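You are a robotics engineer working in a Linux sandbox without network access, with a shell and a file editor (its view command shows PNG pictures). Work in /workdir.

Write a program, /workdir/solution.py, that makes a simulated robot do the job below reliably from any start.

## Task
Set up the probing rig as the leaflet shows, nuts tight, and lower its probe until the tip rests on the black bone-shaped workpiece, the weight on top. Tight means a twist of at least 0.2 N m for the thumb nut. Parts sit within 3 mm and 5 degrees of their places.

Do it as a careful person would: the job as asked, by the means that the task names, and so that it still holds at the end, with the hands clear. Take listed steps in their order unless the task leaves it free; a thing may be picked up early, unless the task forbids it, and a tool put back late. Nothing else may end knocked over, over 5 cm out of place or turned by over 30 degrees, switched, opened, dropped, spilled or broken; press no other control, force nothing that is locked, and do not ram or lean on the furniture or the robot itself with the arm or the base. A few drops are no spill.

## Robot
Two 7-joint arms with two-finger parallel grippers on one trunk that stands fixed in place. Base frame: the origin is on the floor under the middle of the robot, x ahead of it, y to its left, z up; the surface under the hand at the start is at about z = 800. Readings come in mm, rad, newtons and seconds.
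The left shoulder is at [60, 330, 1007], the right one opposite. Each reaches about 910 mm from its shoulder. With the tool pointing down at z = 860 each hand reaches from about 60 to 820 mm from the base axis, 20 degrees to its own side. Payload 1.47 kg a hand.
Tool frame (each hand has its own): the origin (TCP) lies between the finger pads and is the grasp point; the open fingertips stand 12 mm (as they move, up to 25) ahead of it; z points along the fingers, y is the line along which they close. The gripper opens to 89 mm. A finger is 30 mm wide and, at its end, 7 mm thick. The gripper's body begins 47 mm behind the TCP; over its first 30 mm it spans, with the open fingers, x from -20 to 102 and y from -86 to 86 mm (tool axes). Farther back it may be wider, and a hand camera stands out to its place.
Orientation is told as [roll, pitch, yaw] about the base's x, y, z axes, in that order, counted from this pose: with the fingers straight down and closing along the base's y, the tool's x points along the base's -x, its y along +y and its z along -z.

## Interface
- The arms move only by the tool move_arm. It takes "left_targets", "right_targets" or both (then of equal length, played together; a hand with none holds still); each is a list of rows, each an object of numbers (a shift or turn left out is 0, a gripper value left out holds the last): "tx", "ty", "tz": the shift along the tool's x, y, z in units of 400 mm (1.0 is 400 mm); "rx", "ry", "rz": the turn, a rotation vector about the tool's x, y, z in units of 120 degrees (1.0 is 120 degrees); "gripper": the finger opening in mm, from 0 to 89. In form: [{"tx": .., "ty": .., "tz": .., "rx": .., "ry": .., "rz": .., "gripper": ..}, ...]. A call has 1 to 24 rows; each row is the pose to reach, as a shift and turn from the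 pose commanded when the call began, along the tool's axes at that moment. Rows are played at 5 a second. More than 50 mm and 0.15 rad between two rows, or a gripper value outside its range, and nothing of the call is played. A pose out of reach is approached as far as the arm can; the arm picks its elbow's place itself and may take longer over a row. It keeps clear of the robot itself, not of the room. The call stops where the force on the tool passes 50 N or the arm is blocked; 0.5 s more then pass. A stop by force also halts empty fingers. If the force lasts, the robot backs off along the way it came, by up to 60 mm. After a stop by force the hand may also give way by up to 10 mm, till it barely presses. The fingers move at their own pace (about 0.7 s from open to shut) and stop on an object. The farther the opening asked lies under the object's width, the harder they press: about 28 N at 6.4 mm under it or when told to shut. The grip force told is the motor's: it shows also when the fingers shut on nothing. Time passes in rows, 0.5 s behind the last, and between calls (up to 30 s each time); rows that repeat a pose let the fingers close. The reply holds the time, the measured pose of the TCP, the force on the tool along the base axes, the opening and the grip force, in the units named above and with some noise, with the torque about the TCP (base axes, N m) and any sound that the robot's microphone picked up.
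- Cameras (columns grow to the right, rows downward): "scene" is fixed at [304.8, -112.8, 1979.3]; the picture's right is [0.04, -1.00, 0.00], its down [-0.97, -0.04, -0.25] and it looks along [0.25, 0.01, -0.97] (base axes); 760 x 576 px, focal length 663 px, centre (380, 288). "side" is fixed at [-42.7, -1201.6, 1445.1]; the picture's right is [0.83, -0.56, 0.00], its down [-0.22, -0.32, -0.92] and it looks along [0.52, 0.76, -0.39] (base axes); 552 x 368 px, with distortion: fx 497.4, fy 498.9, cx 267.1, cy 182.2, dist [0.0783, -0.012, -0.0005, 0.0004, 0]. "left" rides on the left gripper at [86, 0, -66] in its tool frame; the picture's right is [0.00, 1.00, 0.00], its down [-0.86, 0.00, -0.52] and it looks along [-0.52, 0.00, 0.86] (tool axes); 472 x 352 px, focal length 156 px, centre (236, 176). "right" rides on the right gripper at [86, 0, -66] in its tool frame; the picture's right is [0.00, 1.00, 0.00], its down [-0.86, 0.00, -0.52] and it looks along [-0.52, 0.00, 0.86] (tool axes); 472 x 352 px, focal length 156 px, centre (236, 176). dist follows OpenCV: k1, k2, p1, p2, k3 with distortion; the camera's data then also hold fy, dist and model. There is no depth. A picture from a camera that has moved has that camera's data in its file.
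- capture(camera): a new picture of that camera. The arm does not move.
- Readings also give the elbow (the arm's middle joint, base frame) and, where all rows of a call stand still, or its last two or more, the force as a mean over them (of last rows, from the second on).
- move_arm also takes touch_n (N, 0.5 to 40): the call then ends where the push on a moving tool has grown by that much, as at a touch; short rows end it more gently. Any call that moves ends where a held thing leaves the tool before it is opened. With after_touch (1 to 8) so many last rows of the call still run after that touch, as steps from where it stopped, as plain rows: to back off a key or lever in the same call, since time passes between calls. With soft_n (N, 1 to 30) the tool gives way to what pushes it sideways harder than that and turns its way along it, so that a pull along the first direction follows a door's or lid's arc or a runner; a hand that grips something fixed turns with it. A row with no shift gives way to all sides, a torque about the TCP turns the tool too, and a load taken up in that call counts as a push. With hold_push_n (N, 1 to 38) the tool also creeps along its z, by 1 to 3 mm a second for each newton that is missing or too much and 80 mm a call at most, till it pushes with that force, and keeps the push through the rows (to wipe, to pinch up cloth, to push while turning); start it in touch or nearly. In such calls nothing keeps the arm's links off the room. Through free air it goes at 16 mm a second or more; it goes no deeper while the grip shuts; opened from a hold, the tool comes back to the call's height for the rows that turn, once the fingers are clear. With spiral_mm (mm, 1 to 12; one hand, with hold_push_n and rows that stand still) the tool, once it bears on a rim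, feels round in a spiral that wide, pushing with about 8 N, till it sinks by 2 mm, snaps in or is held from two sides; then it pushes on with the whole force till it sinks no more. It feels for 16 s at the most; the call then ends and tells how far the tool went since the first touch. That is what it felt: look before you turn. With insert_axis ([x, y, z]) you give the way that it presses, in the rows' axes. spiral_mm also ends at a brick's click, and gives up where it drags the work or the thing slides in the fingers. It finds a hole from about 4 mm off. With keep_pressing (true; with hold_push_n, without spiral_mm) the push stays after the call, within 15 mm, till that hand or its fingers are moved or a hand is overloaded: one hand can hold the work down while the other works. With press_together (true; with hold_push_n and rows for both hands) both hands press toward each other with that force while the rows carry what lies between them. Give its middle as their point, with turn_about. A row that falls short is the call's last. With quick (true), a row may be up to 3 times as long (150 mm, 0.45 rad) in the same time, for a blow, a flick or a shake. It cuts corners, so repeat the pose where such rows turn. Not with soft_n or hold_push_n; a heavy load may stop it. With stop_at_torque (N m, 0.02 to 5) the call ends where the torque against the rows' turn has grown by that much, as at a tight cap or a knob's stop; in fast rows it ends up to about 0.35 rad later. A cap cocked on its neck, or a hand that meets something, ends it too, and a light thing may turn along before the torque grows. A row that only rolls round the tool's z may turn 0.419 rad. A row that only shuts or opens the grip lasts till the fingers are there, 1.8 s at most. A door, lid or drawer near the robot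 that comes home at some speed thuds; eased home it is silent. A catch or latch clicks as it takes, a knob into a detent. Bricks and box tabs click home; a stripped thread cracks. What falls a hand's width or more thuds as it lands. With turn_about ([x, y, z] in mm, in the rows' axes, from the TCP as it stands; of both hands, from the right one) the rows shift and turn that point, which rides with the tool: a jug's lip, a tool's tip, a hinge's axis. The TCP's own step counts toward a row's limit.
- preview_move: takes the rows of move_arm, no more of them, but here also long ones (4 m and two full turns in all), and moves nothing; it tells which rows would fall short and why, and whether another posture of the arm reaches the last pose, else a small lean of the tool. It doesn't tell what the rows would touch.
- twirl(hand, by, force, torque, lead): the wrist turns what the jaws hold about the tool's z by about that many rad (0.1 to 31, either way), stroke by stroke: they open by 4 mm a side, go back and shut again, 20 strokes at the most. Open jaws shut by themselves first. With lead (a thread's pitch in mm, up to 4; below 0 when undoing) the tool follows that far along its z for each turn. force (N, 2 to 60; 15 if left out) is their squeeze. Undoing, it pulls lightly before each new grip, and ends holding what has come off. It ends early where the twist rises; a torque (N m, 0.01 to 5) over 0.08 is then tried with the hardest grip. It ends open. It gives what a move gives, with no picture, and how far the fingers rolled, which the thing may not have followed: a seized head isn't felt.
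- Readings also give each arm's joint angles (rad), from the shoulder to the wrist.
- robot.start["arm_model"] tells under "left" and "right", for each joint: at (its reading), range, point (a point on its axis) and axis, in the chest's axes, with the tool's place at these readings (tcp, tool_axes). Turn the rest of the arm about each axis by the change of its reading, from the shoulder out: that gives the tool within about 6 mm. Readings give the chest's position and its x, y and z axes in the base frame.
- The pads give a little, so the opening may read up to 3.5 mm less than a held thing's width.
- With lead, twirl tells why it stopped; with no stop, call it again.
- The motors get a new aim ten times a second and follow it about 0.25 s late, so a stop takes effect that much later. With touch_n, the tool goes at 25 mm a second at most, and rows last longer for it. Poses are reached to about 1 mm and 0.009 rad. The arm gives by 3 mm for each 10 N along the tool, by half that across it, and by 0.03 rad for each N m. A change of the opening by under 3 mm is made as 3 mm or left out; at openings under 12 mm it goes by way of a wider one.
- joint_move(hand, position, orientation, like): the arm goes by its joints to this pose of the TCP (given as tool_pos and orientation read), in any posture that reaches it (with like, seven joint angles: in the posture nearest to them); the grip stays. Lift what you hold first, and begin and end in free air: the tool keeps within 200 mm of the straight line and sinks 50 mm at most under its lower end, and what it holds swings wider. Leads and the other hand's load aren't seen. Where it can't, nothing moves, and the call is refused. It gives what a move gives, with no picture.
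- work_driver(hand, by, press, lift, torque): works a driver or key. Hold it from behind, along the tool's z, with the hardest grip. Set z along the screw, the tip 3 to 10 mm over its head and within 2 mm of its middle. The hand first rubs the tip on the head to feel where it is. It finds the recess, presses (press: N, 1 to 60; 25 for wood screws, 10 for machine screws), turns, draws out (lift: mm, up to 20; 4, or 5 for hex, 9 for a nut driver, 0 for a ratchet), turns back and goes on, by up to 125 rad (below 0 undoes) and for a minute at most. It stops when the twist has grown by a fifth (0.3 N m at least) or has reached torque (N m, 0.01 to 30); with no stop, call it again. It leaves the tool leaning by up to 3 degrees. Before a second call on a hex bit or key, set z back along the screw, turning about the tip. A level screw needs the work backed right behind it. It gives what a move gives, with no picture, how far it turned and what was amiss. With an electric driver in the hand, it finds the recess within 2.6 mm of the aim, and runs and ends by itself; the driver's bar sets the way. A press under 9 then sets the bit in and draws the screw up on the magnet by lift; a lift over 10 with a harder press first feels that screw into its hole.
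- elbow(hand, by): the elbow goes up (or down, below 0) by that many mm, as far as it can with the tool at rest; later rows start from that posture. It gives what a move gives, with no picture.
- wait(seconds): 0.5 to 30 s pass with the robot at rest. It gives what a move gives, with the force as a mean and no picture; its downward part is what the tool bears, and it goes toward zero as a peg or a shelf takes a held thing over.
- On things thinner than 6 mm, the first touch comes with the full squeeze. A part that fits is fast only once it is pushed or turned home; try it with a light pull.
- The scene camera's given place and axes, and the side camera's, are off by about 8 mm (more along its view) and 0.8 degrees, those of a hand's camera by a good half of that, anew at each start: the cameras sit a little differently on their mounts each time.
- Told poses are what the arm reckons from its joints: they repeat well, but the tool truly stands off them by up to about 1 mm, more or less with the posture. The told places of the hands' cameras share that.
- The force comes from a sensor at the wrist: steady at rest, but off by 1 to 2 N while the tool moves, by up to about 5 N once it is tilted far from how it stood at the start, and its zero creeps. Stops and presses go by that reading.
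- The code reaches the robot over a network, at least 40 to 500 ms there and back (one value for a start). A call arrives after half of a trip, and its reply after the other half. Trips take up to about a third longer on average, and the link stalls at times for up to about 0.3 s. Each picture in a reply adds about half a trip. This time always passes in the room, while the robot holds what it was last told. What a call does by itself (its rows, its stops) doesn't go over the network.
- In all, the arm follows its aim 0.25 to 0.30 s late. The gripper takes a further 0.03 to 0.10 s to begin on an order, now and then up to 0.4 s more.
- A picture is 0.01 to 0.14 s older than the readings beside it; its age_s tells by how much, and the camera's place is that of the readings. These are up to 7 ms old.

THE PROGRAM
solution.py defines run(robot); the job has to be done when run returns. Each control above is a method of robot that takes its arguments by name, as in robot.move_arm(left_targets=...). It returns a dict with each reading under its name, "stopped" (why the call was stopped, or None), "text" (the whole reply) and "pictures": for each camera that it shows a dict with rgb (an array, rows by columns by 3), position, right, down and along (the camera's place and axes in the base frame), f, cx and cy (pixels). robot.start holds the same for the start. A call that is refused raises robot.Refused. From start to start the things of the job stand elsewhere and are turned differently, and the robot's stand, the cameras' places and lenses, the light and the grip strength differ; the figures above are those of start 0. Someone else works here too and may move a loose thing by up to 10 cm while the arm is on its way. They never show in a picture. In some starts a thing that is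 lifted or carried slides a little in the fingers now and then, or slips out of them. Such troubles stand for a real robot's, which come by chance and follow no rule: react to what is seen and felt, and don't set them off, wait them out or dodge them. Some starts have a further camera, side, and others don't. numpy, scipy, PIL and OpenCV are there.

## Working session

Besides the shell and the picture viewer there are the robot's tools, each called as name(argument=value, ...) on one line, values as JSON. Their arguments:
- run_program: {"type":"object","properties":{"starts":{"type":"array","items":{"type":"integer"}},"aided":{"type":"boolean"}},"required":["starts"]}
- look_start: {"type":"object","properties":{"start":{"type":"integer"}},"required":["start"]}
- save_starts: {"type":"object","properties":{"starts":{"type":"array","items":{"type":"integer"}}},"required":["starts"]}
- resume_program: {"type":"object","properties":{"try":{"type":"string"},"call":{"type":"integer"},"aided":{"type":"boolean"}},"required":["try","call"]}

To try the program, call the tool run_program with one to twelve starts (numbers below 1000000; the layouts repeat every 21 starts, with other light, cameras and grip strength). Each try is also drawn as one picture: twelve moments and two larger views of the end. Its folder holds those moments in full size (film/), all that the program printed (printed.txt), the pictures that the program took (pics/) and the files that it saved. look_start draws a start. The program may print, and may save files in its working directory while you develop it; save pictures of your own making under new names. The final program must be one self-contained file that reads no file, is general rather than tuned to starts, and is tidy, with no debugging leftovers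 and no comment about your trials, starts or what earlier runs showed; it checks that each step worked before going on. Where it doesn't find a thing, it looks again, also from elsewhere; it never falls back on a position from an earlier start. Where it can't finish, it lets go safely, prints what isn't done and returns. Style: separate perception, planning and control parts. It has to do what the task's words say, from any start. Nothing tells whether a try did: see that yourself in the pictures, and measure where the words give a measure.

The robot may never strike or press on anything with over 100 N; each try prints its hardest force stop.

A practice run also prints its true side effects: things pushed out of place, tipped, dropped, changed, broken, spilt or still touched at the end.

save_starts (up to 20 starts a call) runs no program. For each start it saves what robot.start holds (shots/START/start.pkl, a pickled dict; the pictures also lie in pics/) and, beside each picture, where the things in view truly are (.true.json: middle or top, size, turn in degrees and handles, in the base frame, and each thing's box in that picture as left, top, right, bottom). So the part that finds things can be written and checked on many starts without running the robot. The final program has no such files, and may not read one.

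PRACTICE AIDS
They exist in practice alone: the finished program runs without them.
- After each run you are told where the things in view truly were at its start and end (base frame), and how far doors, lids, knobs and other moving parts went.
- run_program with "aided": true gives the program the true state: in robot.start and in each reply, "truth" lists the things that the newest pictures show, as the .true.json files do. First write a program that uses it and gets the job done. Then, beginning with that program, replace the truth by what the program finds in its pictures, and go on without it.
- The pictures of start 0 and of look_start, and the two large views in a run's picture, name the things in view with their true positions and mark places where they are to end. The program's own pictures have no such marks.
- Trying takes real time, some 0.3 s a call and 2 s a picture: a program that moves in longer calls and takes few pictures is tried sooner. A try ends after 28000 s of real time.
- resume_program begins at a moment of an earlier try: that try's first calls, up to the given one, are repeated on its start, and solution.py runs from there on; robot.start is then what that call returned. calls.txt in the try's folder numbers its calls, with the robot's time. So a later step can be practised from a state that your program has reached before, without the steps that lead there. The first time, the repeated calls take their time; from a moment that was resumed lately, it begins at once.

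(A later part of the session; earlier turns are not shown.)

```bash
cd /workdir && sed -n 381,740p src/c_perception.py
```

```text
    """Sets of rotations in which a part may be found, the likeliest set first."""
    def all_round(count, lean_axis, leans):
        count //= 1 + (shape.reversible and leans[0] != 1.0)
        span = np.pi if shape.reversible and leans[0] != 1.0 else 2 * np.pi
        return np.vstack([about("z", np.arange(count) * span / count) @ about(lean_axis, lean) for lean in leans])

    if not shape.round:
        return [all_round(120 if shape is BRIDGE else 48, "x", leans) for leans in ([0.0], [-0.6, 0.6], [-1.57, 1.57])]
    lying = all_round(60 if shape is PROBE else 36 if shape is COLUMN else 24, "y", [np.pi / 2])
    if shape is PROBE:
        return [np.eye(3)[None], lying]
    return [np.eye(3)[None], lying, all_round(16, "y", [1.0])] + [about("x", [np.pi])] * (shape in (BUSH, NUT))


def find_candidates(shape, views, ground, places, rotations, count):
    """Candidates for a part that rests at one of the places in about one of the rotations."""
    height = np.median(apply(resting_poses(shape, np.zeros((1, 3)), rotations), shape.anchor)[:, 2])
    poses = resting_poses(shape, likely_places(shape, views, places, height), rotations)
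    poses = poses[ground.headroom(apply(poses, shape.core[::3]), 0.0) > -7.0]
    if not len(poses):
        return []
    starts = 10 + 4 * count if len(rotations) == 1 or not shape.round else 50
    poses = poses[best_apart(shape, poses, score(shape, poses, views, wide=True), starts, 9.0)]
    poses, scores = climb(shape, poses, views, np.array([2.0] * 3 + [min(0.15, 4.0 / shape.size)] * 3))
    scores *= grounded(shape, poses, ground)
    return judged(shape, poses[best_apart(shape, poses, scores, count + 3, 12.0)], views, ground)


def judged(shape, poses, views, ground):
    """Parts fitted from these rough poses, each with how well the views bear it out."""
    fits = [refit_resting(shape, refine(shape, slide_along(shape, frame, views), views).pose, views, ground)
            for frame in poses]
    poses = np.array([found.pose for found in fits]).reshape(-1, 4, 4)
    scores = score(shape, poses, views) * grounded(shape, poses, ground)
    return [Part(shape, found.pose, float(np.sqrt(found.support * value))) for found, value in zip(fits, scores)]


class World:
    """What is known of the bench, the base and the parts.

    Parts are `loose` or `mounted`. A `missed` part was not seen again where it was, but its room stays barred until it
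    turns up; `decoys` looked like parts and were none; `unexplored` is room where anything may stand."""

    SURE, LIKELY, PRESENT = 0.52, 0.36, 0.3

    def __init__(self, scene):
        """Starts from the scene camera's picture, which shows the bench and the base roughly."""
        places = lattice(np.arange(450.0, 850.0, 6.0), np.arange(-250.0, 250.0, 6.0), [TABLE_LEVEL])
        self.bench = self._best(find_in_scene(BENCH, scene, places, np.radians(np.arange(-9.0, 9.1, 1.5))), "bench")
        self.bench[2, 3] = TABLE_LEVEL
        places = apply(self.bench, lattice(np.arange(-280.0, 60.0, 6.0), np.arange(-200.0, 200.0, 6.0), [0.0]))
        self.base = self._best(find_in_scene(BASE, scene, places, np.radians(np.arange(0.0, 180.0, 3.0))), "base")
        self.base[2, 3] = TABLE_LEVEL + BASE_THICKNESS
        self.trays = [self.bench @ pose([*place, 0.0]) for place in TRAY_PLACES]
        self.loose, self.missed, self.decoys = [], [], []
        self.mounted = {stud: pose(stud.place) for stud in STUDS}
        self.unexplored = [apply(self.bench, prism(TABLE_OUTLINE, 0.0, 85.0)),
                           apply(self.base, prism(BASE_OUTLINE, 0.0, STUD_HEIGHT)),
                           apply(self.trays[1], prism(circle(55.0, TUBE_PLACE), 0.0, TRAY_HEIGHT + PROBE.height))]

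    @staticmethod
    def _best(poses, name):
        if not poses:
            raise Setback(f"the {name} was not found")
        return poses[0]

    def plates(self):
        return [Part(BOARD, self.bench), Part(PLATE, self.bench), Part(BASE, raised(self.base, -BASE_THICKNESS)),
                *(Part(TRAY, tray) for tray in self.trays)]

    def holders(self):
        return [Part(shape, tray @ pose([*place, TRAY_HEIGHT])) for tray, holders in zip(self.trays, TRAY_HOLDERS)
                for shape, place in holders]

    def things(self, *without):
        """All that stands on the plates and the table, but for the given loose parts or steps' parts."""
        return (self.holders() + [part for part in self.loose if part not in without]
                + [Part(step.shape, self.base @ local) for step, local in self.mounted.items() if step not in without])

    def ground(self, things=()):
        return Terrain(TABLE_LEVEL, [piece for part in [*self.plates(), *things] for piece in part.pieces()])

    def terrain(self, *without):
        parts = self.plates() + self.things(*without) + self.missed
        return Terrain(TABLE_LEVEL, [piece for part in parts for piece in part.pieces()]
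                       + [apply(self.bench, piece) for piece in BENCH_CLUTTER] + self.unexplored)

    @contextlib.contextmanager
    def unsure_of(self, outline, step):
        """Bars a stretch of the table for a while, and the places where a tall part may stand unseen."""
        self.unexplored = [prism(outline, TABLE_LEVEL, TABLE_LEVEL + 85.0), *Part(step.shape, self.goal(step)).pieces()]
        if self.lacking(PROBE):
            stands = [self.probe_in_tube().pose] + ([self.goal(step)] if step.shape is PROBE else [])
            self.unexplored += [apply(stand, prism(circle(40.0), 0.0, PROBE.height)) for stand in stands]
        try:
            yield
        finally:
            self.unexplored = []

    def table_points(self, side, area):
        """Points over a stretch of the bench's left (0) or right (1) side, given by its ranges of x and y."""
        return apply(self.bench, lattice(*(np.arange(*span, 4.0) for span in area), [0.0]) * [1, 1 - 2 * side, 1])

    def probe_in_tube(self):
        return Part(PROBE, self.trays[1] @ pose([*TUBE_PLACE, TRAY_HEIGHT]))

    def miss(self, part):
        self.loose = [other for other in self.loose if other is not part]
        self.missed.append(part)

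    def mask(self, views, without=None, load=None):
        """Prepares views for looking at one thing: the others hide what is behind them, and their edges do not count."""
        high = isinstance(without, Step) and without.place[2] + without.shape.height > 90.0
        plates = [] if high or without is BASE else self.plates() + [Part(BASE_PRINT, self.base)]
        things = self.things(without)
        for view in views:
            view.hide_behind(things + ([Part(load.shape, view.tool @ load.pose)] if load else []), plates)

    def lacking(self, shape):
        """How many parts of this shape are neither mounted nor known to lie about."""
        return sum(step.shape is shape and step not in self.mounted for step in STEPS) - len(self.at_hand(shape))

    def at_hand(self, shape):
        return [part for part in self.loose if part.shape is shape]

    def doubtful(self):
        """The loose parts that were seen only from afar, and either not clearly or not standing upright."""
        return [part for part in self.loose if not part.examined and (part.support < self.SURE or tilt(part.pose) > 0.05)]

    def in_the_way(self, step):
        """The loose parts that lie where a step's part is to go."""
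        footprint = Terrain(0.0, Part(step.shape, self.goal(step)).pieces())
        return [part for part in self.loose if footprint.height(part.skin, 3.0).max() > 0.0]

    def lying_over(self, part):
        """The other loose parts that this one would lift with it."""
        footprint = Terrain(np.inf, part.pieces())
        return [other for other in self.loose
                if other is not part and np.sum(other.skin[:, 2] > footprint.height(other.skin) - 2.0) > 4]

    def review(self, step, views, spot, reach):
        """Finds anew what lies within reach of a spot, at a time when the given step is due."""
        if apart(self.base[:3, 3], spot) < reach + BASE.size and not self.follow_base(views):
            self.search_base(views)
        self.follow_swaying(views)
        for side, tray in enumerate(self.trays):
            if apart(tray[:3, 3], spot) < reach + TRAY.size:
                self.follow_tray(side, views)
        for part in [part for part in self.loose if apart(part.centre, spot) < reach]:
            if not self.follow_part(part, views):
                self.miss(part)
        on_place = None
        if step not in self.mounted and self.lacking(step.shape) and apart(self.goal(step)[:3, 3], spot) < reach:
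            on_place = self.find_on_place(step, views)
        points = spot + lattice(*[spaced(-reach, reach, 4.0)] * 2, [0.0])
        for shape in PART_SHAPES:
            rival = on_place.support + 0.1 if on_place and shape is step.shape else 0.0
            self.search(shape, views, points[apart(points, spot) <= reach], max(self.LIKELY, rival))
        if on_place and on_place.support > self.PRESENT and self.lacking(step.shape):
            self.loose.append(Part(step.shape, on_place.pose, examined=True))
        for part in self.loose:
            part.examined |= apart(part.centre, spot) < 40.0
            if step not in self.mounted and part.shape is step.shape and self.in_place(step, part.pose):
                self.loose = [other for other in self.loose if other is not part]
                self.mounted[step] = inverse(self.base) @ part.pose
        self.clear_missed(step, views)

    def clear_missed(self, step, views):
        """Frees the room of missed parts that have turned up, are plainly gone or would bar the step that is due."""
        present = self.loose + [Part(step.shape, self.goal(step))]
        self.missed = [part for part in self.missed if self.lacking(part.shape) and not self.gone([part], views)
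                       and not any(overlap(part, other) for other in present)]

    def search(self, shape, views, points, least=LIKELY, on_top=False):
        """Looks for the lacking parts of one shape over these points of the table, and notes those found.

        They are taken to rest on the table or a plate or, with `on_top`, also on other things."""
        if not self.lacking(shape):
            return
        ground = self.ground(self.things() if on_top else ())
        places = np.c_[points[:, :2], ground.height(points, 4.5)]
        earlier = [part.pose for part in self.missed if part.shape is shape and apart(points, part.centre).min() < 10.0]
        candidates = []

        def add(parts, prior):
            for part in parts:
                part.support += prior - 0.12 * sum(overlap(part, decoy) for decoy in self.decoys if decoy.shape is shape)
                candidates.append(part)

        self.mask(views)
        add(judged(shape, earlier, views, ground), 0.04)
        for rank, rotations in enumerate(attitudes(shape)):
            if self.lacking(shape):
                self.mask(views)
                add(find_candidates(shape, views, ground, places, rotations, self.lacking(shape)), -0.015 * rank ** 1.5)
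                self._accept(candidates, max(least, self.SURE))
        self._accept(candidates, least)

    def _accept(self, candidates, least):
        for part in sorted(candidates, key=lambda candidate: -candidate.support):
            if (part.support >= least and self.lacking(part.shape)
                    and not any(overlap(part, other) for other in self.loose + self.things()[len(self.holders()):])):
                self.loose.append(part)

    def follow_base(self, views, load=None):
        """Refits the base, which shifts at a touch; tells whether the views bear it out as far as they show it."""
        found = self._fit_base(self.base, views, load)
        if found.seen < 350.0:
            return True
        if found.support > 0.4:
            self.base = found.pose
        return found.support > 0.4

    def search_base(self, views, load=None):
        """Looks for the base round the place where it stood; tells whether it was found."""
        for view in views:
            view.hide_behind([Part(load.shape, view.tool @ load.pose)] if load else [])
        poses = around(raised(self.base, -BASE_THICKNESS), BASE.anchor, 126.0, 6.0, np.arange(-1.6, 1.6, 0.05))
        poses = poses[best_apart(BASE, poses, score(BASE, poses, views, wide=True), 6, 12.0, 0.1)]
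        poses = raised(climb(BASE, poses, views, np.array([3.0, 3.0, 0.0, 0.0, 0.0, 0.025]))[0], BASE_THICKNESS)
        fits = [self._fit_base(frame @ pose(np.zeros(3), about("z", angle)), views, load)
                for frame in poses for angle in (0.0, np.pi)]
        best = max(fits, key=lambda found: found.support)
        if best.support > 0.4:
            self.base = best.pose
        return best.support > 0.4

    def _fit_base(self, frame, views, load):
        known, self.base = self.base, frame
        self.mask(views, BASE, load)
        self.base = known
        return fit(BASE_PRINT, frame, views, leeway(2.0, turned=0.015), play=0.4,
                   extras=[Part(BASE, pose(-BASE_THICKNESS * UP))])

    def follow_tray(self, side, views):
        """Looks for a tray that the views should show and do not; what lies on it goes along with it."""
        for view in views:
            view.hide_behind([])
        before = self.trays[side]
        staying = fit(TRAY, before, views, leeway(2.0, turned=0.01))
        if staying.seen < 400.0 or staying.support > 0.45:
            return
        found = find_plate(TRAY, views, before, 104.0, 0.5)
        if found.seen > 400.0 and found.support > staying.support + 0.2:
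            self.trays[side] = found.pose
            for part in self.loose:
                if np.all(np.abs(apply(inverse(before), part.centre)[:2]) < TRAY_OUTLINE.max(0)):
                    part.pose = found.pose @ inverse(before) @ part.pose
                    part.support, part.examined = self.LIKELY, False

    def follow_part(self, part, views):
        """Refits a loose part; tells whether the views show it where it was or close by."""
        self.mask(views, part)
        shape, ground = part.shape, self.ground()
        found = refit_resting(shape, part.pose, views, ground)
        rivals = around(found.pose, shape.anchor, 15.0, 1.5, np.array([0.0, -4.0, 4.0, -8.0, 8.0]) / shape.size)
        merits = score(shape, rivals, views)
        if merits.max() > 1.3 * score(shape, found.pose[None], views)[0] + 0.03:
            found = refit_resting(shape, rivals[merits.argmax()], views, ground)
        if found.support < (0.22 if apart(apply(found.pose, shape.anchor), part.centre) < 6.0 else self.SURE):
            return False
        part.pose = found.pose
        return True

    def gone(self, parts, views):
        """Those of the parts that the views should show and do not."""
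        self.mask(views)
        fits = {part: fit(part.shape, part.pose, views, leeway(2.0, 2.0, 0.02, 0.02)) for part in parts
                if min(np.linalg.norm(part.centre - view.eye) for view in views) < 220.0}
        return [part for part, found in fits.items() if found.seen > 80.0 and found.support < 0.12]

    def fit_mounted(self, step, frame, views, spread, load=None):
        self.mask(views, step, load)
        return fit(step.shape, frame, views, spread, floor=apply(self.base, step.place)[2] + step.sunk - 1.0)

    def find_on_place(self, step, views):
        """Fits a step's part anywhere on its way down into its place and, if it sways, at any lean."""
        self.mask(views, step)
        goal, heights = self.goal(step), np.arange(0.0, step.stroke + 3.0, 1.0)
        poses, priors = raised(goal, heights), np.where(heights < step.thread + 1.5, 1.1, 1.0)
        if step.sways:
            leans = np.sinh(np.arange(-22, 23) * 0.09) * 0.09
            moves = lattice([0.0], [0.0], [0.0, -6.0, -13.0], leans, leans, [0.0])
            moves = moves[(moves[:, 2] == 0.0) | (np.hypot(moves[:, 3], moves[:, 4]) > 0.12)]
            poses = np.vstack([poses, twisted(goal, moves, apply(self.base, GUIDE_CENTRE))])
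            priors = np.r_[priors, 1.1 - 0.4 * np.hypot(moves[:, 3], moves[:, 4])]
        spread = leeway(1.5, 1.0, 0.02) if step.sways else leeway(0.8, 1.0, 0.5 / step.shape.size, 0.25 / step.shape.size)
        return self.fit_mounted(step, poses[np.argmax(score(step.shape, poses, views) * priors)], views, spread)

    def in_place(self, step, frame):
        """Whether a step's part sits where it belongs in this pose, anywhere on its thread or at any lean in its guide."""
        goal, shape = self.goal(step), step.shape
        if step.sways:
            real, planned = (apply(one, shape.anchor) - apply(self.base, GUIDE_CENTRE) for one in (frame, goal))
            lean = np.arccos(unit(real)[2])
            return lean < 0.4 and -3.0 - 13.0 * (lean > 0.12) < np.linalg.norm(real) - np.linalg.norm(planned) < 3.0
        goal = raised(goal, np.clip(frame[2, 3] - goal[2, 3], 0.0, step.thread))
        askew = tilt(frame) if shape.round else gap(frame, goal)[1]
        return np.linalg.norm(apply(frame, shape.anchor) - apply(goal, shape.anchor)) < 2.7 and askew < 0.08

    def sway(self, step):
        """How far the middle of a mounted part stands aside from where it would if it stood upright."""
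        return apart(apply(self.mounted[step], step.shape.anchor), apply(inverse(self.base), self.goal(step)[:3, 3]))

    def follow_swaying(self, views):
        """Refits the mounted parts that sway, as far as the views show them."""
        for step in [step for step in self.mounted if step.sways]:
            found = self.find_on_place(step, views)
            if found.support > self.PRESENT and found.seen > 200.0 and self.in_place(step, found.pose):
                self.mounted[step] = inverse(self.base) @ found.pose

    def follow_mates(self, step, views, load):
        """Refits the parts that a step's part goes onto."""
        for mate in step.mates:
            if mate not in STUDS:
                spread = leeway(0.7, 0.3, 0.01) if mate.sways else leeway(0.5, 0.3, 0.003, 0.005)
                found = self.fit_mounted(mate, self.base @ self.mounted[mate], views, spread, load)
                self.mounted[mate] = inverse(self.base) @ found.pose

    def goal(self, step):
        """Where a step's part is to go, given how its mates really stand."""
        frame = pose(step.place)
        if step.mates:
            tops = [mate.shape.height * UP for mate in step.mates]
            planned = np.array([mate.place + top for mate, top in zip(step.mates, tops)])
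            real = np.array([apply(self.mounted[mate], top) for mate, top in zip(step.mates, tops)])
            turned = np.arctan2(*(real[-1] - real[0] + [1e-3, 0.0, 0.0])[1::-1])
            frame = pose(step.place + np.mean(real - planned, 0) * [1.0, 1.0, 0.0], about("z", turned))
        return self.base @ frame

    def follow_load(self, load, views, lifted_along):
        """The pose in which a held part now sits in the tool's frame.

        The grasp tells its place better than a picture does, so that place stands unless the views plainly show that
        the part has swung or slid between the pads: against the way it was lifted, downwards, or in between."""
        for view in views:
            view.hide_behind([], self.plates() + self.things() + [Part(BASE_PRINT, self.base)])
        pads = np.array([0.0, 0.0, finger_reach(views[-1].opening) - 8.0])
        moves = lattice(np.arange(-3.0, 3.1, 1.0), [0.0], np.arange(-3.0, 18.1, 0.75), [0.0], np.arange(-6, 7) * 0.04, [0.0])
        prior = np.exp(-np.abs(moves) @ [0.06, 0.0, 0.005, 0.0, 1.2, 0.0])
        unmoved = np.all(np.abs(moves) <= [1.1, 0.0, 1.6, 0.0, 0.01, 0.0], axis=1)
        slopes = [np.arctan2(-up[0], -up[2]) for up in (lifted_along, views[-1].tool[2, :3])]
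        views = [view.from_tool() for view in views]
        options, staying = [], 0.0
        for axes in about("y", spaced(min(slopes), max(slopes), 0.6)):
            poses = twisted(load.pose, moves @ np.kron(np.eye(2), axes).T, pads)
            merits = score(load.shape, poses, views) * prior
            options.append((merits.max(), poses[merits.argmax()], axes))
            staying = max(staying, merits[unmoved].max())
        merit, frame, axes = max(options, key=lambda option: option[0])
        if merit < 1.2 * staying + 0.02:
            return load.pose
        spread = np.array([0.4, 0.2, 1.5, 0.003, 0.01, 0.003])
        return fit(load.shape, frame, views, spread, (1.5, 1.2, 1.0, 0.8, 0.8), 0.0, axes).pose
```

```bash
cd /workdir && sed -n 1,290p src/d_planning.py
```

```text
# ======================================================================================================================
# Planning
# ======================================================================================================================

# A price, then the room beside and under the fingers, then the room beside and under the rest of the hand.
CLEARANCES = ((3.0, 1.5, 1.2, 6.0, 4.0), (1.0, 3.0, 1.2, 9.0, 7.0), (0.4, 4.5, 1.2, 13.5, 11.0), (0.2, 6.0, 1.2, 19.5, 16.0),
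              (0.0, 6.0, 3.0, 19.5, 16.0))
PICK_GAP, RELEASE_GAP = 12.0, 9.0
RESTING_PLACE = np.array([300.0, 480.0, 1080.0])
SCREWING_REACH, LONGEST_DRAG, WIDE_OPEN = 688.0, 46.0, 88.0

# Small turns about the tool's x and y, with a price, by which the hand may stand askew where nothing better is in reach.
SQUARE = [(0.0, 0.0, 0.0)]
PICK_SKEWS = SQUARE + [(side * angle, 0.0, 0.7 + 8.0 * angle) for side in (-1, 1) for angle in (0.05, 0.1, 0.2, 0.4, 0.6)]
NUT_SKEWS = SQUARE + [(*(angle * way), 90.0 * angle) for angle in (0.025, 0.05) for way in circle(1.0, count=8)]


class Arm:
    """The kinematics of one arm, worked out for many postures at once."""

    def __init__(self, start, hand):
        model = start["arm_model"][hand]
        chest = pose(start["chest position"], rotation_from_axes(start["chest axes"]))
        self.zero = np.array(model["at"])
        self.low, self.high = np.transpose(model["range"]) + [[0.06], [-0.06]]
        self.low[3] = 0.55
        self.points, self.axes = apply(chest, model["point"]), unit(np.array(model["axis"]) @ chest[:3, :3].T)
        self.tool = chest @ pose(model["tcp"], rotation_from_axes(model["tool_axes"]))
        self.shoulder = self.points[0]
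        self.roll_sense = np.sign(self.axes[6] @ self.tool[:3, 2])
        self.rest = pose(RESTING_PLACE * [1.0, np.sign(self.shoulder[1]), 1.0], tool_rotation(0.0))
        self.pillars = np.array([self.shoulder, chest[:3, 3], self.shoulder, self.rest[:3, 3]])
        self.pillars[2:, 1] *= -1.0
        self.crosses = np.cross(np.eye(3), self.axes[:, None])

    def forward(self, joints):
        """The tool's poses, and a point on each joint's axis with that axis."""
        change = (joints - self.zero)[..., None, None]
        spins = np.eye(3) + np.sin(change) * self.crosses + (1 - np.cos(change)) * (self.crosses @ self.crosses)
        rotation, shift, points, axes = np.tile(np.eye(3), (len(joints), 1, 1)), 0.0, [], []
        for k in range(7):
            points.append(rotation @ self.points[k] + shift)
            axes.append(rotation @ self.axes[k])
            rotation = rotation @ spins[:, k]
            shift = points[k] - rotation @ self.points[k]
        return pose(shift, rotation) @ self.tool, np.stack(points, 1), np.stack(axes, 1)

    def solve(self, tools, near=None):
        """Postures for the tool poses, and how awkward each is (infinite where there is none)."""
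        joints = self._guess(tools) if near is None else np.tile(near, (len(tools), 1)) if near.ndim == 1 else near
        steps = 24 if near is None else 12
        for step in range(steps + 1):
            reached, points, axes = self.forward(joints)
            error = np.c_[(tools[:, :3, 3] - reached[:, :3, 3]) / 300,
                          np.cross(reached[:, :3, :3], tools[:, :3, :3], axis=1).sum(2) / 2]
            if step == steps:
                break
            effect = np.concatenate([np.cross(axes, reached[:, None, :3, 3] - points) / 300, axes], 2)
            effect[:, 2] *= 0.5
            pull = -joints * [0, 0, 1.0, 0, 0.05, 0, 0] * (near is None and step < steps - 8)
            wanted = error - np.einsum("nji,nj->ni", effect, pull)
            damping = np.eye(6) * (2e-4 + 0.02 * np.sum(error ** 2, 1))[:, None, None]
            change = pull + (effect @ np.linalg.solve(np.swapaxes(effect, 1, 2) @ effect + damping, wanted[..., None]))[..., 0]
            change[:, 2] *= 0.5
            joints = joints + change * np.minimum(1.0, 0.5 / (np.abs(change).max(1, keepdims=True) + 1e-9))
            if near is None:
                joints[:, 6] = (joints[:, 6] + np.pi) % (2 * np.pi) - np.pi
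            joints[:, :6] = np.clip(joints[:, :6], self.low[:6], self.high[:6])
        size = np.abs(joints)
        awkward = (5.0 * np.maximum(1.05 - joints[:, 3], 0.0) + 5.0 * np.maximum(joints[:, 3] - 2.75, 0.0)
                   + 0.12 * size[:, 6] + 3.0 * np.maximum(size[:, 6] - 2.5, 0.0) + 0.5 * size[:, 2]
                   + 0.4 * size[:, 4] * np.exp(-joints[:, 5] ** 2) + 3.0 * np.maximum(size[:, 4] - 2.2, 0.0))
        parallel = np.sum(reached[:, :3, :3] * tools[:, :3, :3], (1, 2)) > 2.9
        exact = parallel & (np.linalg.norm(error, axis=1) < 3e-3) & (size[:, 6] < self.high[6])
        return joints, np.where(exact & self._clear_of_robot(points), awkward, np.inf)

    def _clear_of_robot(self, points):
        """Whether forearm and wrist keep away from the arm's foot, the trunk, and the other arm's foot and hand."""
        spine = np.stack([points[:, 3], (points[:, 3] + points[:, 5]) / 2, points[:, 5], points[:, 6]], 1)
        room = apart(spine[:, :, None], self.pillars) - [170.0, 150.0, 220.0, 220.0]
        room[..., 0] += np.maximum(spine[..., 2] - self.shoulder[2] - 60.0, 0.0) * 2.0
        return room.min((1, 2)) > 0.0

    def _guess(self, tools):
        outward = tools[:, :3, 3] - 200.0 * tools[:, :3, 2] - self.shoulder
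        joints = np.tile([0.0, 0.2, 0.0, 1.8, 0.0, 1.0, 0.0], (len(tools), 1))
        joints[:, 0] = np.sign(self.axes[0, 2]) * np.arctan2(outward[:, 1], outward[:, 0])
        reached = self.forward(joints)[0]
        rest = np.swapaxes(swing(reached[:, :3, 2], tools[:, :3, 2]) @ reached[:, :3, :3], 1, 2) @ tools[:, :3, :3]
        joints[:, 6] = self.roll_sense * heading(rest)
        return joints

    def forearm(self, joints):
        """Points under the wrist and the forearm."""
        points = self.forward(joints)[1]
        spine = points[:, 5:6] + np.array([0.0, 0.15, 0.3, 0.5])[:, None] * (points[:, 3:4] - points[:, 5:6])
        rim = np.vstack([at_height(circle(60.0, count=8), -45.0), [[0.0, 0.0, -70.0]]])
        return (spine[:, :, None] + rim).reshape(len(joints), -1, 3)


@functools.cache
def hand_skin(opening):
    """Points on the fingers and on the rest of the hand, in the tool's frame."""
    return np.float32(box_skin(finger_boxes(opening), 6.5)), np.float32(box_skin(housing_boxes(opening), 13.0))


@functools.cache
def hand_corners(width, gap):
    """The outermost corners of fingers that hold something this wide, and of the hand when they are opened from it."""
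    boxes = finger_boxes(width)[::3] + housing_boxes(width + gap)[:6]
    return np.float32(np.vstack([lattice(x, y, z[1:]) for x, y, z in boxes]))


def crowding(terrain, tools, opening):
    """A cost for how near the hand comes to things at each pose; infinite where it would touch."""
    fingers, housing = hand_skin(round(opening))
    cost, left = np.full(len(tools), np.inf), np.arange(len(tools))
    tools = np.float32(tools)
    left = left[terrain.headroom(apply(tools, np.vstack([fingers[::9], housing[::9]])), 1.5) > 0.0]
    fingers, housing = apply(tools[left], fingers), apply(tools[left], housing)
    clear = np.arange(len(left))
    for price, finger_margin, finger_room, housing_margin, housing_room in CLEARANCES:
        clear = clear[terrain.headroom(fingers[clear], finger_margin) > finger_room]
        clear = clear[terrain.headroom(housing[clear], housing_margin) > housing_room]
        cost[left[clear]] = price
    return cost


def travel_room(terrain, tools, opening, load=(), margin=19.5):
    """How far the hand and its load stay above the things round them."""
    points = np.vstack([*(skin[::2] for skin in hand_skin(round(opening))), np.reshape(load, (-1, 3))])
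    return terrain.headroom(apply(tools, points), margin)


def plan_route(arm, terrain, start, goal, opening, load=()):
    """Postures to pass through, the last being the goal, so that straight moves of the joints stay clear, or None."""
    def clear(route, margin, wanted):
        path = np.vstack([np.linspace(a, b, int(np.abs(b - a).max() / 0.02) + 2)
                          for a, b in itertools.pairwise([start] + route)])
        tools = arm.forward(path)[0]
        room = np.minimum(travel_room(terrain, tools, opening, load, margin), terrain.headroom(arm.forearm(path), margin))
        from_ends = np.minimum(*(np.linalg.norm(tools[:, :3, 3] - tools[k, :3, 3], axis=1) for k in (0, -1)))
        return np.all(room > np.minimum(min(room[0], room[-1], 12.0) - 4.0 + 0.2 * from_ends, wanted))

    @functools.cache
    def lifted(end, height):
        joints = (start, goal)[end]
        tool = arm.forward(joints[None])[0]
        inward = unit((arm.shoulder - tool[0, :3, 3]) * [1, 1, 0])
        postures, costs = arm.solve(shifted(tool, height * UP + np.outer([0.0, 0.4, 0.8, 1.3], height * inward)), joints)
        return [postures[np.argmax(costs < 3.0)]] if height and np.any(costs < 3.0) else []

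    folded = [np.r_[joints[0], -0.4, 0.0, 1.75, joints[4:]] for joints in (start, goal)]
    heights = sorted(itertools.product((0.0, 50.0, 100.0, 170.0, 250.0), repeat=2), key=sum)
    rooms = (19.5, 35.0), (19.5, 15.0), (12.0, 15.0), (7.5, 10.0)
    for room, middle, (leave, arrive) in itertools.product(rooms, ([], folded), heights):
        route = lifted(0, leave) + middle + lifted(1, arrive) + [goal]
        if clear(route, *room):
            return route
    return None


def plan_view(arm, terrain, target, facing, distance, lean, opening, load=()):
    """A tool pose and posture from which the hand's camera sees the target well, or None."""
    options = lattice(np.radians([0, -20, 20, -45, 45, -75, 75, -110, 110]), np.radians([0, 12, 24, 36, -10]),
                      [0.0, 30.0, 60.0, 100.0, 150.0])
    rotations = tool_rotation(facing + options[:, 0], lean + options[:, 1])
    offsets = CAMERA_PLACE + np.outer(distance + options[:, 2], [-0.34, 0.0, 0.94])
    tools = pose(target - np.einsum("nij,nj->ni", rotations, offsets), rotations)
    free = np.flatnonzero(travel_room(terrain, tools, opening, load) > 15.0)
    if not len(free):
        return None
    joints, costs = arm.solve(tools[free])
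    costs = 0.5 * costs + np.abs(options[free]) @ [1.0, 1.5, 0.015]
    costs[terrain.headroom(arm.forearm(joints), 19.5) < 20.0] = np.inf
    best = np.argmin(costs)
    return (tools[free[best]], joints[best]) if np.isfinite(costs[best]) else None


def plan_perch(arm, terrain, tool, joints, least, opening, load=()):
    """The lowest pose and posture, at least so far over a tool pose, that the arm can travel to and from."""
    options = lattice(least + np.arange(0.0, 160.0, 12.0), [0.0, 6.0, 14.0, 28.0, 50.0])
    inward = unit((arm.shoulder - tool[:3, 3]) * [1, 1, 0])
    tools = shifted(tool, np.outer(options[:, 0], UP) + np.outer(options[:, 1], inward))
    postures, costs = arm.solve(tools, joints)
    costs = 0.3 * costs + options @ [0.02, 0.1]
    costs[travel_room(terrain, tools, opening, load) < 12.0] = np.inf
    if not np.isfinite(costs.min()):
        raise Setback("there is no room for the hand over the place")
    return tools[costs.argmin()], postures[costs.argmin()]


class Grasps:
    """The ways to hold a shape: tool poses in its frame, with pinch points, widths and costs."""

    def __init__(self, shape):
        self.shape = shape
        rows = []
        for grip in shape.grips:
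            facings = [grip.angle] if shape.round else [grip.angle, grip.angle + np.pi]
            leans = np.radians(np.arange(-175.0, 181.0, 5.0))
            for lean in leans[np.abs(leans) <= grip.most_lean]:
                for tool, height, cost in self._pad_places(grip, lean):
                    rows += [(pose([*grip.place, 0.0], about("z", facing)) @ tool, [*grip.place, height], grip.width,
                              grip.price + cost) for facing in facings]
        self.tools, self.pinches, self.widths, self.costs = (np.array(column) for column in zip(*rows))
        self.axial = (self.tools[:, 2, 2] < -0.999) & (apart(self.tools[:, :3, 3], np.zeros(3)) < 0.5)

    def _pad_places(self, grip, lean):
        """Places of the pads on the grip's line, each with the height of the contact and a cost for a weak hold."""
        tip, rotation = finger_reach(grip.width), tool_rotation(0.0, lean)
        side = 1.0 if lean >= 0.0 else -1.0
        corners = np.array([[-15.0, 0.0, tip], [15.0, 0.0, tip]]) @ rotation.T
        line = at_height(np.zeros((1, 2)), 0.0) + np.outer(np.arange(grip.low + 0.5, grip.high), UP)
        centred = np.max(side * (corners[:, 0] - (tip - 9.0) * rotation[0, 2]))
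        reaches = [centred] + [reach for reach in {4.4, min(9.0, grip.width / 2 - 1.6), grip.width / 2 - 1.6}
                               if self.shape.round and reach < centred - 1.0]
        step = 2.0 if grip.high - grip.low < 30.0 else 3.0
        lowest = 1.7 if abs(lean) < np.pi / 2 else self.shape.height - 1.7 - np.ptp(corners[:, 2])
        for reach in reaches:
            for level in np.arange(grip.low - 30.0 + (lowest - grip.low) % step, grip.high, step):
                tool = pose([side * (reach - np.max(side * corners[:, 0])), 0.0, level - corners[:, 2].min()], rotation)
                x, _, z = apply(inverse(tool), line).T
                inset = np.clip(np.minimum(15.0 - np.abs(x), np.minimum(tip - z, z - tip + 26.0)), 0.0, 5.0)
                if inset.sum() > (7.0 if abs(lean) > 1.9 else 11.0) and apply(inverse(tool), self.shape.skin)[:, 2].min() > -38.0:
                    height = inset @ line[:, 2] / inset.sum()
                    lever = np.linalg.norm(np.r_[grip.place, height] - self.shape.anchor)
                    yield tool, height, (20.0 + 0.4 * lever) / inset.sum() + 0.03 * abs(reach - centred)


grasps_of = functools.cache(Grasps)


def same_poses(shape, frame):
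    """The poses in which a shape takes up the same room."""
    if not shape.round:
        return frame @ pose(np.zeros(3), about("z", [0.0, np.pi][:1 + shape.reversible]))
    across = unit(np.cross(UP, frame[:3, 2]) + [0.0, 1e-4, 0.0])
    across = unit(across - (across @ frame[:3, 2]) * frame[:3, 2])
    frame = pose(frame[:3, 3], np.stack([np.cross(across, frame[:3, 2]), across, frame[:3, 2]], 1))
    if abs(frame[2, 2]) > 0.9:
        rolls = np.arange(0.0, 360.0, 15.0)
    else:
        rolls = np.add.outer([0.0, 180.0], [0.0, -5.0, 5.0, -15.0, 15.0, -30.0, 30.0]).ravel()
    poses = frame @ pose(np.zeros(3), about("z", np.radians(rolls)))
    if shape.reversible and frame[2, 2] < 0.9:
        poses = np.vstack([poses, poses @ pose(shape.height * UP, about("x", np.pi))])
    return poses


@dataclass
class Stance:
    """How the hand stands at a part: the part's pose, the tool's pose and the arm's posture."""

    part: np.ndarray
    tool: np.ndarray
    joints: np.ndarray


class Station:
    """A place where a part rests or is to go, with the cost of each grasp there for each arm.

    `depth` is how far the part has to go straight up to be free, and `gap` how much wider than the part the fingers
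    open. Grasps that are not along the part's axis cost `off_axis` more, and so do tool poses near `shunned` ones."""

    def __init__(self, shape, frame, arms, terrain, depth, gap, skews=SQUARE, off_axis=0.0, shunned=()):
        self.frame, self.arms, self.terrain, self.depth, self.gap = frame, arms, terrain, depth, gap
        self.grasps = grasps = grasps_of(shape)
        skews, self.parts = np.array(skews), same_poses(shape, frame)
        pinches = np.einsum("gij,gj->gi", inverse(grasps.tools)[:, :3], np.c_[grasps.pinches, np.ones(len(grasps.costs))])
        spins = turn(np.c_[skews[:, :2], np.zeros(len(skews))])
        self.holds = np.float32(grasps.tools[:, None] @ pose(pinches[:, None] - np.einsum("sij,gj->gsi", spins, pinches), spins))
        self.prices = np.float32(np.stack([self._first_sift(np.float32(part) @ self.holds, shunned) + skews[:, 2]
                                           for part in self.parts], 1))
        self.prices[~grasps.axial] += off_axis
        self.floor = self.prices.min((1, 2))
        self.costs = np.full((len(arms), len(grasps.costs)), np.nan)
        self.stances = {}

    def _first_sift(self, tools, shunned):
        """A price for the hand's lean, or infinity where one of its outermost corners would plainly hit something."""
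        leans = np.arccos(np.clip(-tools[..., 2, 2], -1.0, 1.0))
        camera_low = np.maximum(-tools[..., 2, 0], 0.0)
        prices = 0.8 * leans + 1.5 * camera_low ** 2 + 2.5 * np.maximum(leans - 0.9, 0.0) * (self.grasps.shape is PROBE)
        prices[(leans > 1.7) | (camera_low > 0.8)] = np.inf
        for width in np.unique(self.grasps.widths):
            chosen = np.isfinite(prices) & (self.grasps.widths == width)[:, None]
            corners = apply(tools[chosen], hand_corners(width, self.gap))
            prices[chosen] += np.where(self.terrain.headroom(corners, 1.5) > 1.2, 0.0, np.inf)
        for tool in shunned:
```

```bash
cd /workdir && sed -n 291,545p src/d_planning.py
```

```text
            prices += 1.5 * ((np.linalg.norm(tools[..., :3, 3] - tool[:3, 3], axis=-1) < 15.0)
                             & (np.sum(tools[..., :3, :3] * tool[:3, :3], (-1, -2)) > 2.8))
        return prices

    def rate(self, grasps):
        """The costs of these grasps here, for each arm."""
        fresh = grasps[np.isnan(self.costs[0, grasps])]
        self.costs[:, fresh] = np.inf
        rows, parts, skews = np.nonzero(np.isfinite(self.prices[fresh]))
        rows = fresh[rows]
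        tools, prices = self.parts[parts] @ self.holds[rows, skews], self.prices[rows, parts, skews]
        for width in np.unique(self.grasps.widths[rows]):
            same = self.grasps.widths[rows] == width
            prices[same] += np.maximum(*(crowding(self.terrain, tools[same], width + gap) for gap in (0.0, self.gap)))
        for number, arm in enumerate(self.arms):
            wrists = tools[:, :3, 3] - 247.0 * tools[:, :3, 2]
            near = np.flatnonzero(np.isfinite(prices) & (np.linalg.norm(wrists - arm.shoulder, axis=1) < 730.0))
            if not len(near):
                continue
            joints, awkward = arm.solve(tools[near])
            awkward = np.maximum(awkward, arm.solve(raised(tools[near], max(self.depth + 8.0, 30.0)), joints)[1])
            awkward[self.terrain.headroom(arm.forearm(joints), 19.5) < 10.0] = np.inf
            for k, posture, cost in zip(near, joints, prices[near] + 0.5 * awkward):
                if cost < self.costs[number, rows[k]]:
                    self.costs[number, rows[k]] = cost
                    self.stances[number, rows[k]] = Stance(self.parts[parts[k]], tools[k].copy(), posture.copy())
        return self.costs[:, grasps]


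@dataclass
class Move:
    """One arm takes a part from one station to another in one grasp."""

    cost: float
    arm: int
    grasp: int
    source: Station
    target: Station

    @property
    def pick(self):
        return self.source.stances[self.arm, self.grasp]

    @property
    def place(self):
        return self.target.stances[self.arm, self.grasp]

    @property
    def width(self):
        return self.source.grasps.widths[self.grasp]

    @property
    def hold(self):
        """The part's pose in the tool's frame."""
        return inverse(self.source.grasps.tools[self.grasp])

    def placing(self, frame, hold):
        """The tool's pose that sets the part, held as it now is, in a new frame of the target."""
        askew = self.hold @ inverse(self.place.part) @ self.place.tool
        return frame @ inverse(self.target.frame) @ self.place.part @ inverse(hold) @ askew


def plan_move(source, target, limit=np.inf):
    """The cheapest move between two stations that costs less than `limit`, or None."""
    grasps = source.grasps
    floor = grasps.costs + source.floor + target.floor
    order = np.argsort(floor)
    best = None
    for batch in np.array_split(order, len(order) // 24 + 1):
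        batch = batch[floor[batch] + 0.3 < limit]
        if not len(batch):
            break
        batch = batch[np.isfinite(source.rate(batch).min(0))]
        costs = grasps.costs[batch] + source.rate(batch) + target.rate(batch)
        if len(batch) and costs.min() < limit:
            arm, k = np.unravel_index(costs.argmin(), costs.shape)
            limit = costs.min()
            best = Move(limit, int(arm), int(batch[k]), source, target)
    return best


def free_spots(bench, terrain, arms, near, size, count=3):
    """Roomy spots on the table, within easy reach and not far from a point."""
    points = apply(bench, lattice(np.arange(-290.0, 100.0, 15.0), np.arange(-510.0, 560.0, 15.0), [0.0]))
    rooms = np.zeros(len(points))
    for radius in np.arange(12.0, 200.0, 12.0):
        rings = points[:, None] + at_height(circle(radius, count=int(radius / 2) + 6), 0.0)
        rooms[(rooms == radius - 12.0) & (terrain.height(rings, 7.5).max(1) <= TABLE_LEVEL + 0.5)] = radius
    arm = min(arms, key=lambda one: np.linalg.norm(one.shoulder - near))
    reach = np.linalg.norm((points - arm.shoulder)[:, :2], axis=1)
    costs = np.abs(reach - 420.0) / 100 + np.linalg.norm(points - near, axis=1) / 250 - np.minimum(rooms, size + 100.0) / 35
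    costs[(rooms < size + 15.0) | (reach < 230.0)] = np.inf
    spots = []
    while len(spots) < count and np.isfinite(costs.min()):
        spots.append(points[costs.argmin()])
        costs[np.linalg.norm(points - spots[-1], axis=1) < 110.0] = np.inf
    return spots


def rest_stations(shape, spots, arms, terrain, lying):
    """Stations where a part can be stood or laid on the table."""
    if shape.round:
        count = 6 if shape.reversible else 12
        rotations = about("z", np.arange(count) * np.pi / 6) @ about("y", np.pi / 2) if lying else np.eye(3)[None]
    else:
        rotations = about("z", np.arange(4 if shape.reversible else 8) * np.pi / 4)
    if not spots or (lying and shape not in (DOWEL, COLUMN, BALL, BUSH, NUT, PROBE)) or (shape is PROBE and not lying):
        return []
    return [Station(shape, frame, arms, terrain, 0.0, RELEASE_GAP) for frame in resting_poses(shape, np.array(spots), rotations)]


def plan_transfer(source, goal, rests):
    """The first move on the cheapest way to the goal: straight there, or by way of one or two rests on the table.

    `rests(lying)` gives the stations at which the part can be stood or laid down."""
    rest_price, dear = 3.0, 14.0
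    best = plan_move(source, goal, dear)
    limit = best.cost if best else 3 * dear
    onward = {}
    for lying in (False, True):
        if limit < (rest_price + 2.5) * (1 + lying) and not (lying and not onward):
            break
        standing = dict(onward)
        for rest in rests(lying):
            first = plan_move(source, rest, min(dear, limit - rest_price - 1.0))
            if lying and first is None:
                continue
            ways = [(goal, 0.0)] + [(station, cost + rest_price) for station, cost in standing.items()]
            onward[rest] = np.inf
            for station, cost in ways:
                move = plan_move(rest, station, min(dear, onward[rest] - cost, limit - cost - rest_price))
                onward[rest] = move.cost + cost if move else onward[rest]
            if first and first.cost + rest_price + onward[rest] < limit:
                best, limit = first, first.cost + rest_price + onward[rest]
    return best


class Planner:
    """Chooses which part to take next, with which arm and how."""

    def __init__(self, world, arms):
        self.world, self.arms, self.shunned = world, arms, []

    def next_move(self, step):
        """A part and a move that bring the step nearer, and whether the move ends in the step's place."""
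        world = self.world
        in_the_way = world.in_the_way(step)
        for other in in_the_way:
            if other.shape is not step.shape and (move := self._aside(other)):
                return other, move, False
        parts = sorted(world.at_hand(step.shape),
                       key=lambda part: (part not in in_the_way, abs(part.pose[2, 2]) < 0.95, -part.support))
        for part in parts:
            if not world.lying_over(part) and (way := self._towards(step, part, world.terrain(part))):
                return part, *way
        for other in (other for part in parts for other in world.lying_over(part)):
            if move := self._aside(other):
                return other, move, False
        for part, other in itertools.product(parts, world.loose):
            nearness = min(apart(other.centre, point) for point in (part.centre, world.goal(step)[:3, 3]))
            if (other is not part and nearness < part.shape.size + other.shape.size + 90.0
                    and self._towards(step, part, world.terrain(part, other)) and (move := self._aside(other))):
                return other, move, False
        raise Setback(f"there is no way to take the {step.shape.name}", parts[0].centre)

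    def cut_short(self, move):
        """The move changed so that the held part goes to a rest on the table, or else back to where it came from."""
        shape = move.source.grasps.shape
        rests = self._rests(Part(shape, move.source.frame), self.world.terrain())
        for lying in (False, True):
            costs = {rest: rest.rate(np.array([move.grasp]))[move.arm, 0] for rest in rests(lying)}
            if costs and np.isfinite(min(costs.values())):
                return Move(move.cost, move.arm, move.grasp, move.source, min(costs, key=costs.get))
        return Move(move.cost, move.arm, move.grasp, move.source, move.source)

    def from_above(self, step):
        """A move on the spot that tells how to hold a step's mounted part along its axis."""
        seat = Station(step.shape, self.world.goal(step), self.arms, self.world.terrain(step), 0.0, 2 * RELEASE_GAP * step.sways
                       + RELEASE_GAP, NUT_SKEWS if step.thread else SQUARE, np.inf, self.shunned)
        if (move := plan_move(seat, seat)) is None:
            raise Setback(f"there is no way to take the {step.shape.name} from above")
        return move

    def clearing(self, part):
        """A move that sets a part aside."""
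        if (move := self._aside(part)) is None:
            raise Setback(f"there is no way to set the {part.shape.name} aside", part.centre)
        return move

    def drawing_near(self, allowance):
        """How to drag the base by a stud that is too far off for its nut to be turned, or None.

        Gives the arm's number, its stance with one open finger behind the stud, and the pull."""
        world, terrain = self.world, self.world.terrain()
        ways = [(number, foot, (arm.shoulder - foot) * [1.0, 1.0, 0.0])
                for foot in (world.goal(stud)[:3, 3] for stud in STUDS) for number, arm in enumerate(self.arms)]
        number, foot, way = max((min(pair, key=lambda one: np.linalg.norm(one[2])) for pair in (ways[:2], ways[2:])),
                                key=lambda one: np.linalg.norm(one[2]))
        excess = np.linalg.norm(way) - SCREWING_REACH
        if excess < 0.0 or allowance < 8.0:
            return None
        turns, sides, skews, heights = lattice(np.arange(-0.75, 0.8, 0.15), [-1.0, 1.0], [0.0, 0.06, 0.12, 0.2],
                                               np.arange(62.0, 104.0, 8.0)).T
        directions = about("z", turns) @ unit(way)
        lengths = np.minimum((excess + 14.0) / np.cos(turns), allowance)
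        rotations = (turn(np.cross(directions, UP) * -skews[:, None])
                     @ tool_rotation(np.arctan2(directions[:, 1], directions[:, 0]) + sides * np.pi / 2))
        slack = 7.0 + skews * (STUD_HEIGHT - heights)
        tools = pose(foot + np.outer(heights, UP) + directions * (WIDE_OPEN / 2 - STUD.radius - slack)[:, None], rotations)
        joints, awkward = self.arms[number].solve(tools)
        costs = (crowding(terrain, tools, WIDE_OPEN) + 0.3 * awkward + 3.0 * skews + 0.04 * heights + np.abs(turns)
                 + 0.3 * np.maximum(excess - lengths * np.cos(turns), 0.0))
        costs += self.arms[number].solve(raised(tools, STUD_HEIGHT + 25.0 - heights), joints)[1] * 0.3
        rims = apply(world.base, at_height(walk(BASE_OUTLINE, 5.0)[0], 0.0)) + (directions * lengths[:, None])[:, None]
        for price, parts in ((0.5, [plate for plate in world.plates() if plate.shape is not BASE]), (0.15, world.loose)):
            beside = Terrain(0.0, [piece for part in parts for piece in part.pieces()])
            costs += price * np.sum(beside.height(rims, 3.0) > 0.0, 1)
        best = np.argmin(costs)
        if not np.isfinite(costs[best]):
            return None
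        return number, Stance(world.base, tools[best], joints[best]), directions[best] * (lengths + slack)[best]

    def _towards(self, step, part, terrain):
        goal, rests = self._goal(step, terrain), self._rests(part, terrain)
        for source in self._sources(part, terrain):
            if move := plan_transfer(source, goal, rests):
                return move, move.target is goal
        return None

    def _aside(self, part):
        terrain = self.world.terrain(part)
        rests = self._rests(part, terrain)
        for source, lying in itertools.product(self._sources(part, terrain), (False, True)):
            if moves := [move for rest in rests(lying) if (move := plan_move(source, rest))]:
                return min(moves, key=lambda move: move.cost)
        return None

    def _sources(self, part, terrain):
        depth = max(0.0, -terrain.headroom(part.skin, 9.0))
        for skews in (SQUARE, PICK_SKEWS):
            yield Station(part.shape, part.pose, self.arms, terrain, depth, PICK_GAP, skews, shunned=self.shunned)

    def _goal(self, step, terrain):
        return Station(step.shape, self.world.goal(step), self.arms, terrain, step.stroke, RELEASE_GAP,
                       off_axis=1.0 * (step.thread > 0.0), shunned=self.shunned)

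    def _rests(self, part, terrain):
        spots = functools.cache(lambda: free_spots(self.world.bench, terrain, self.arms, part.centre, part.shape.size))
        return functools.cache(lambda lying: rest_stations(part.shape, spots(), self.arms, terrain, lying))
```

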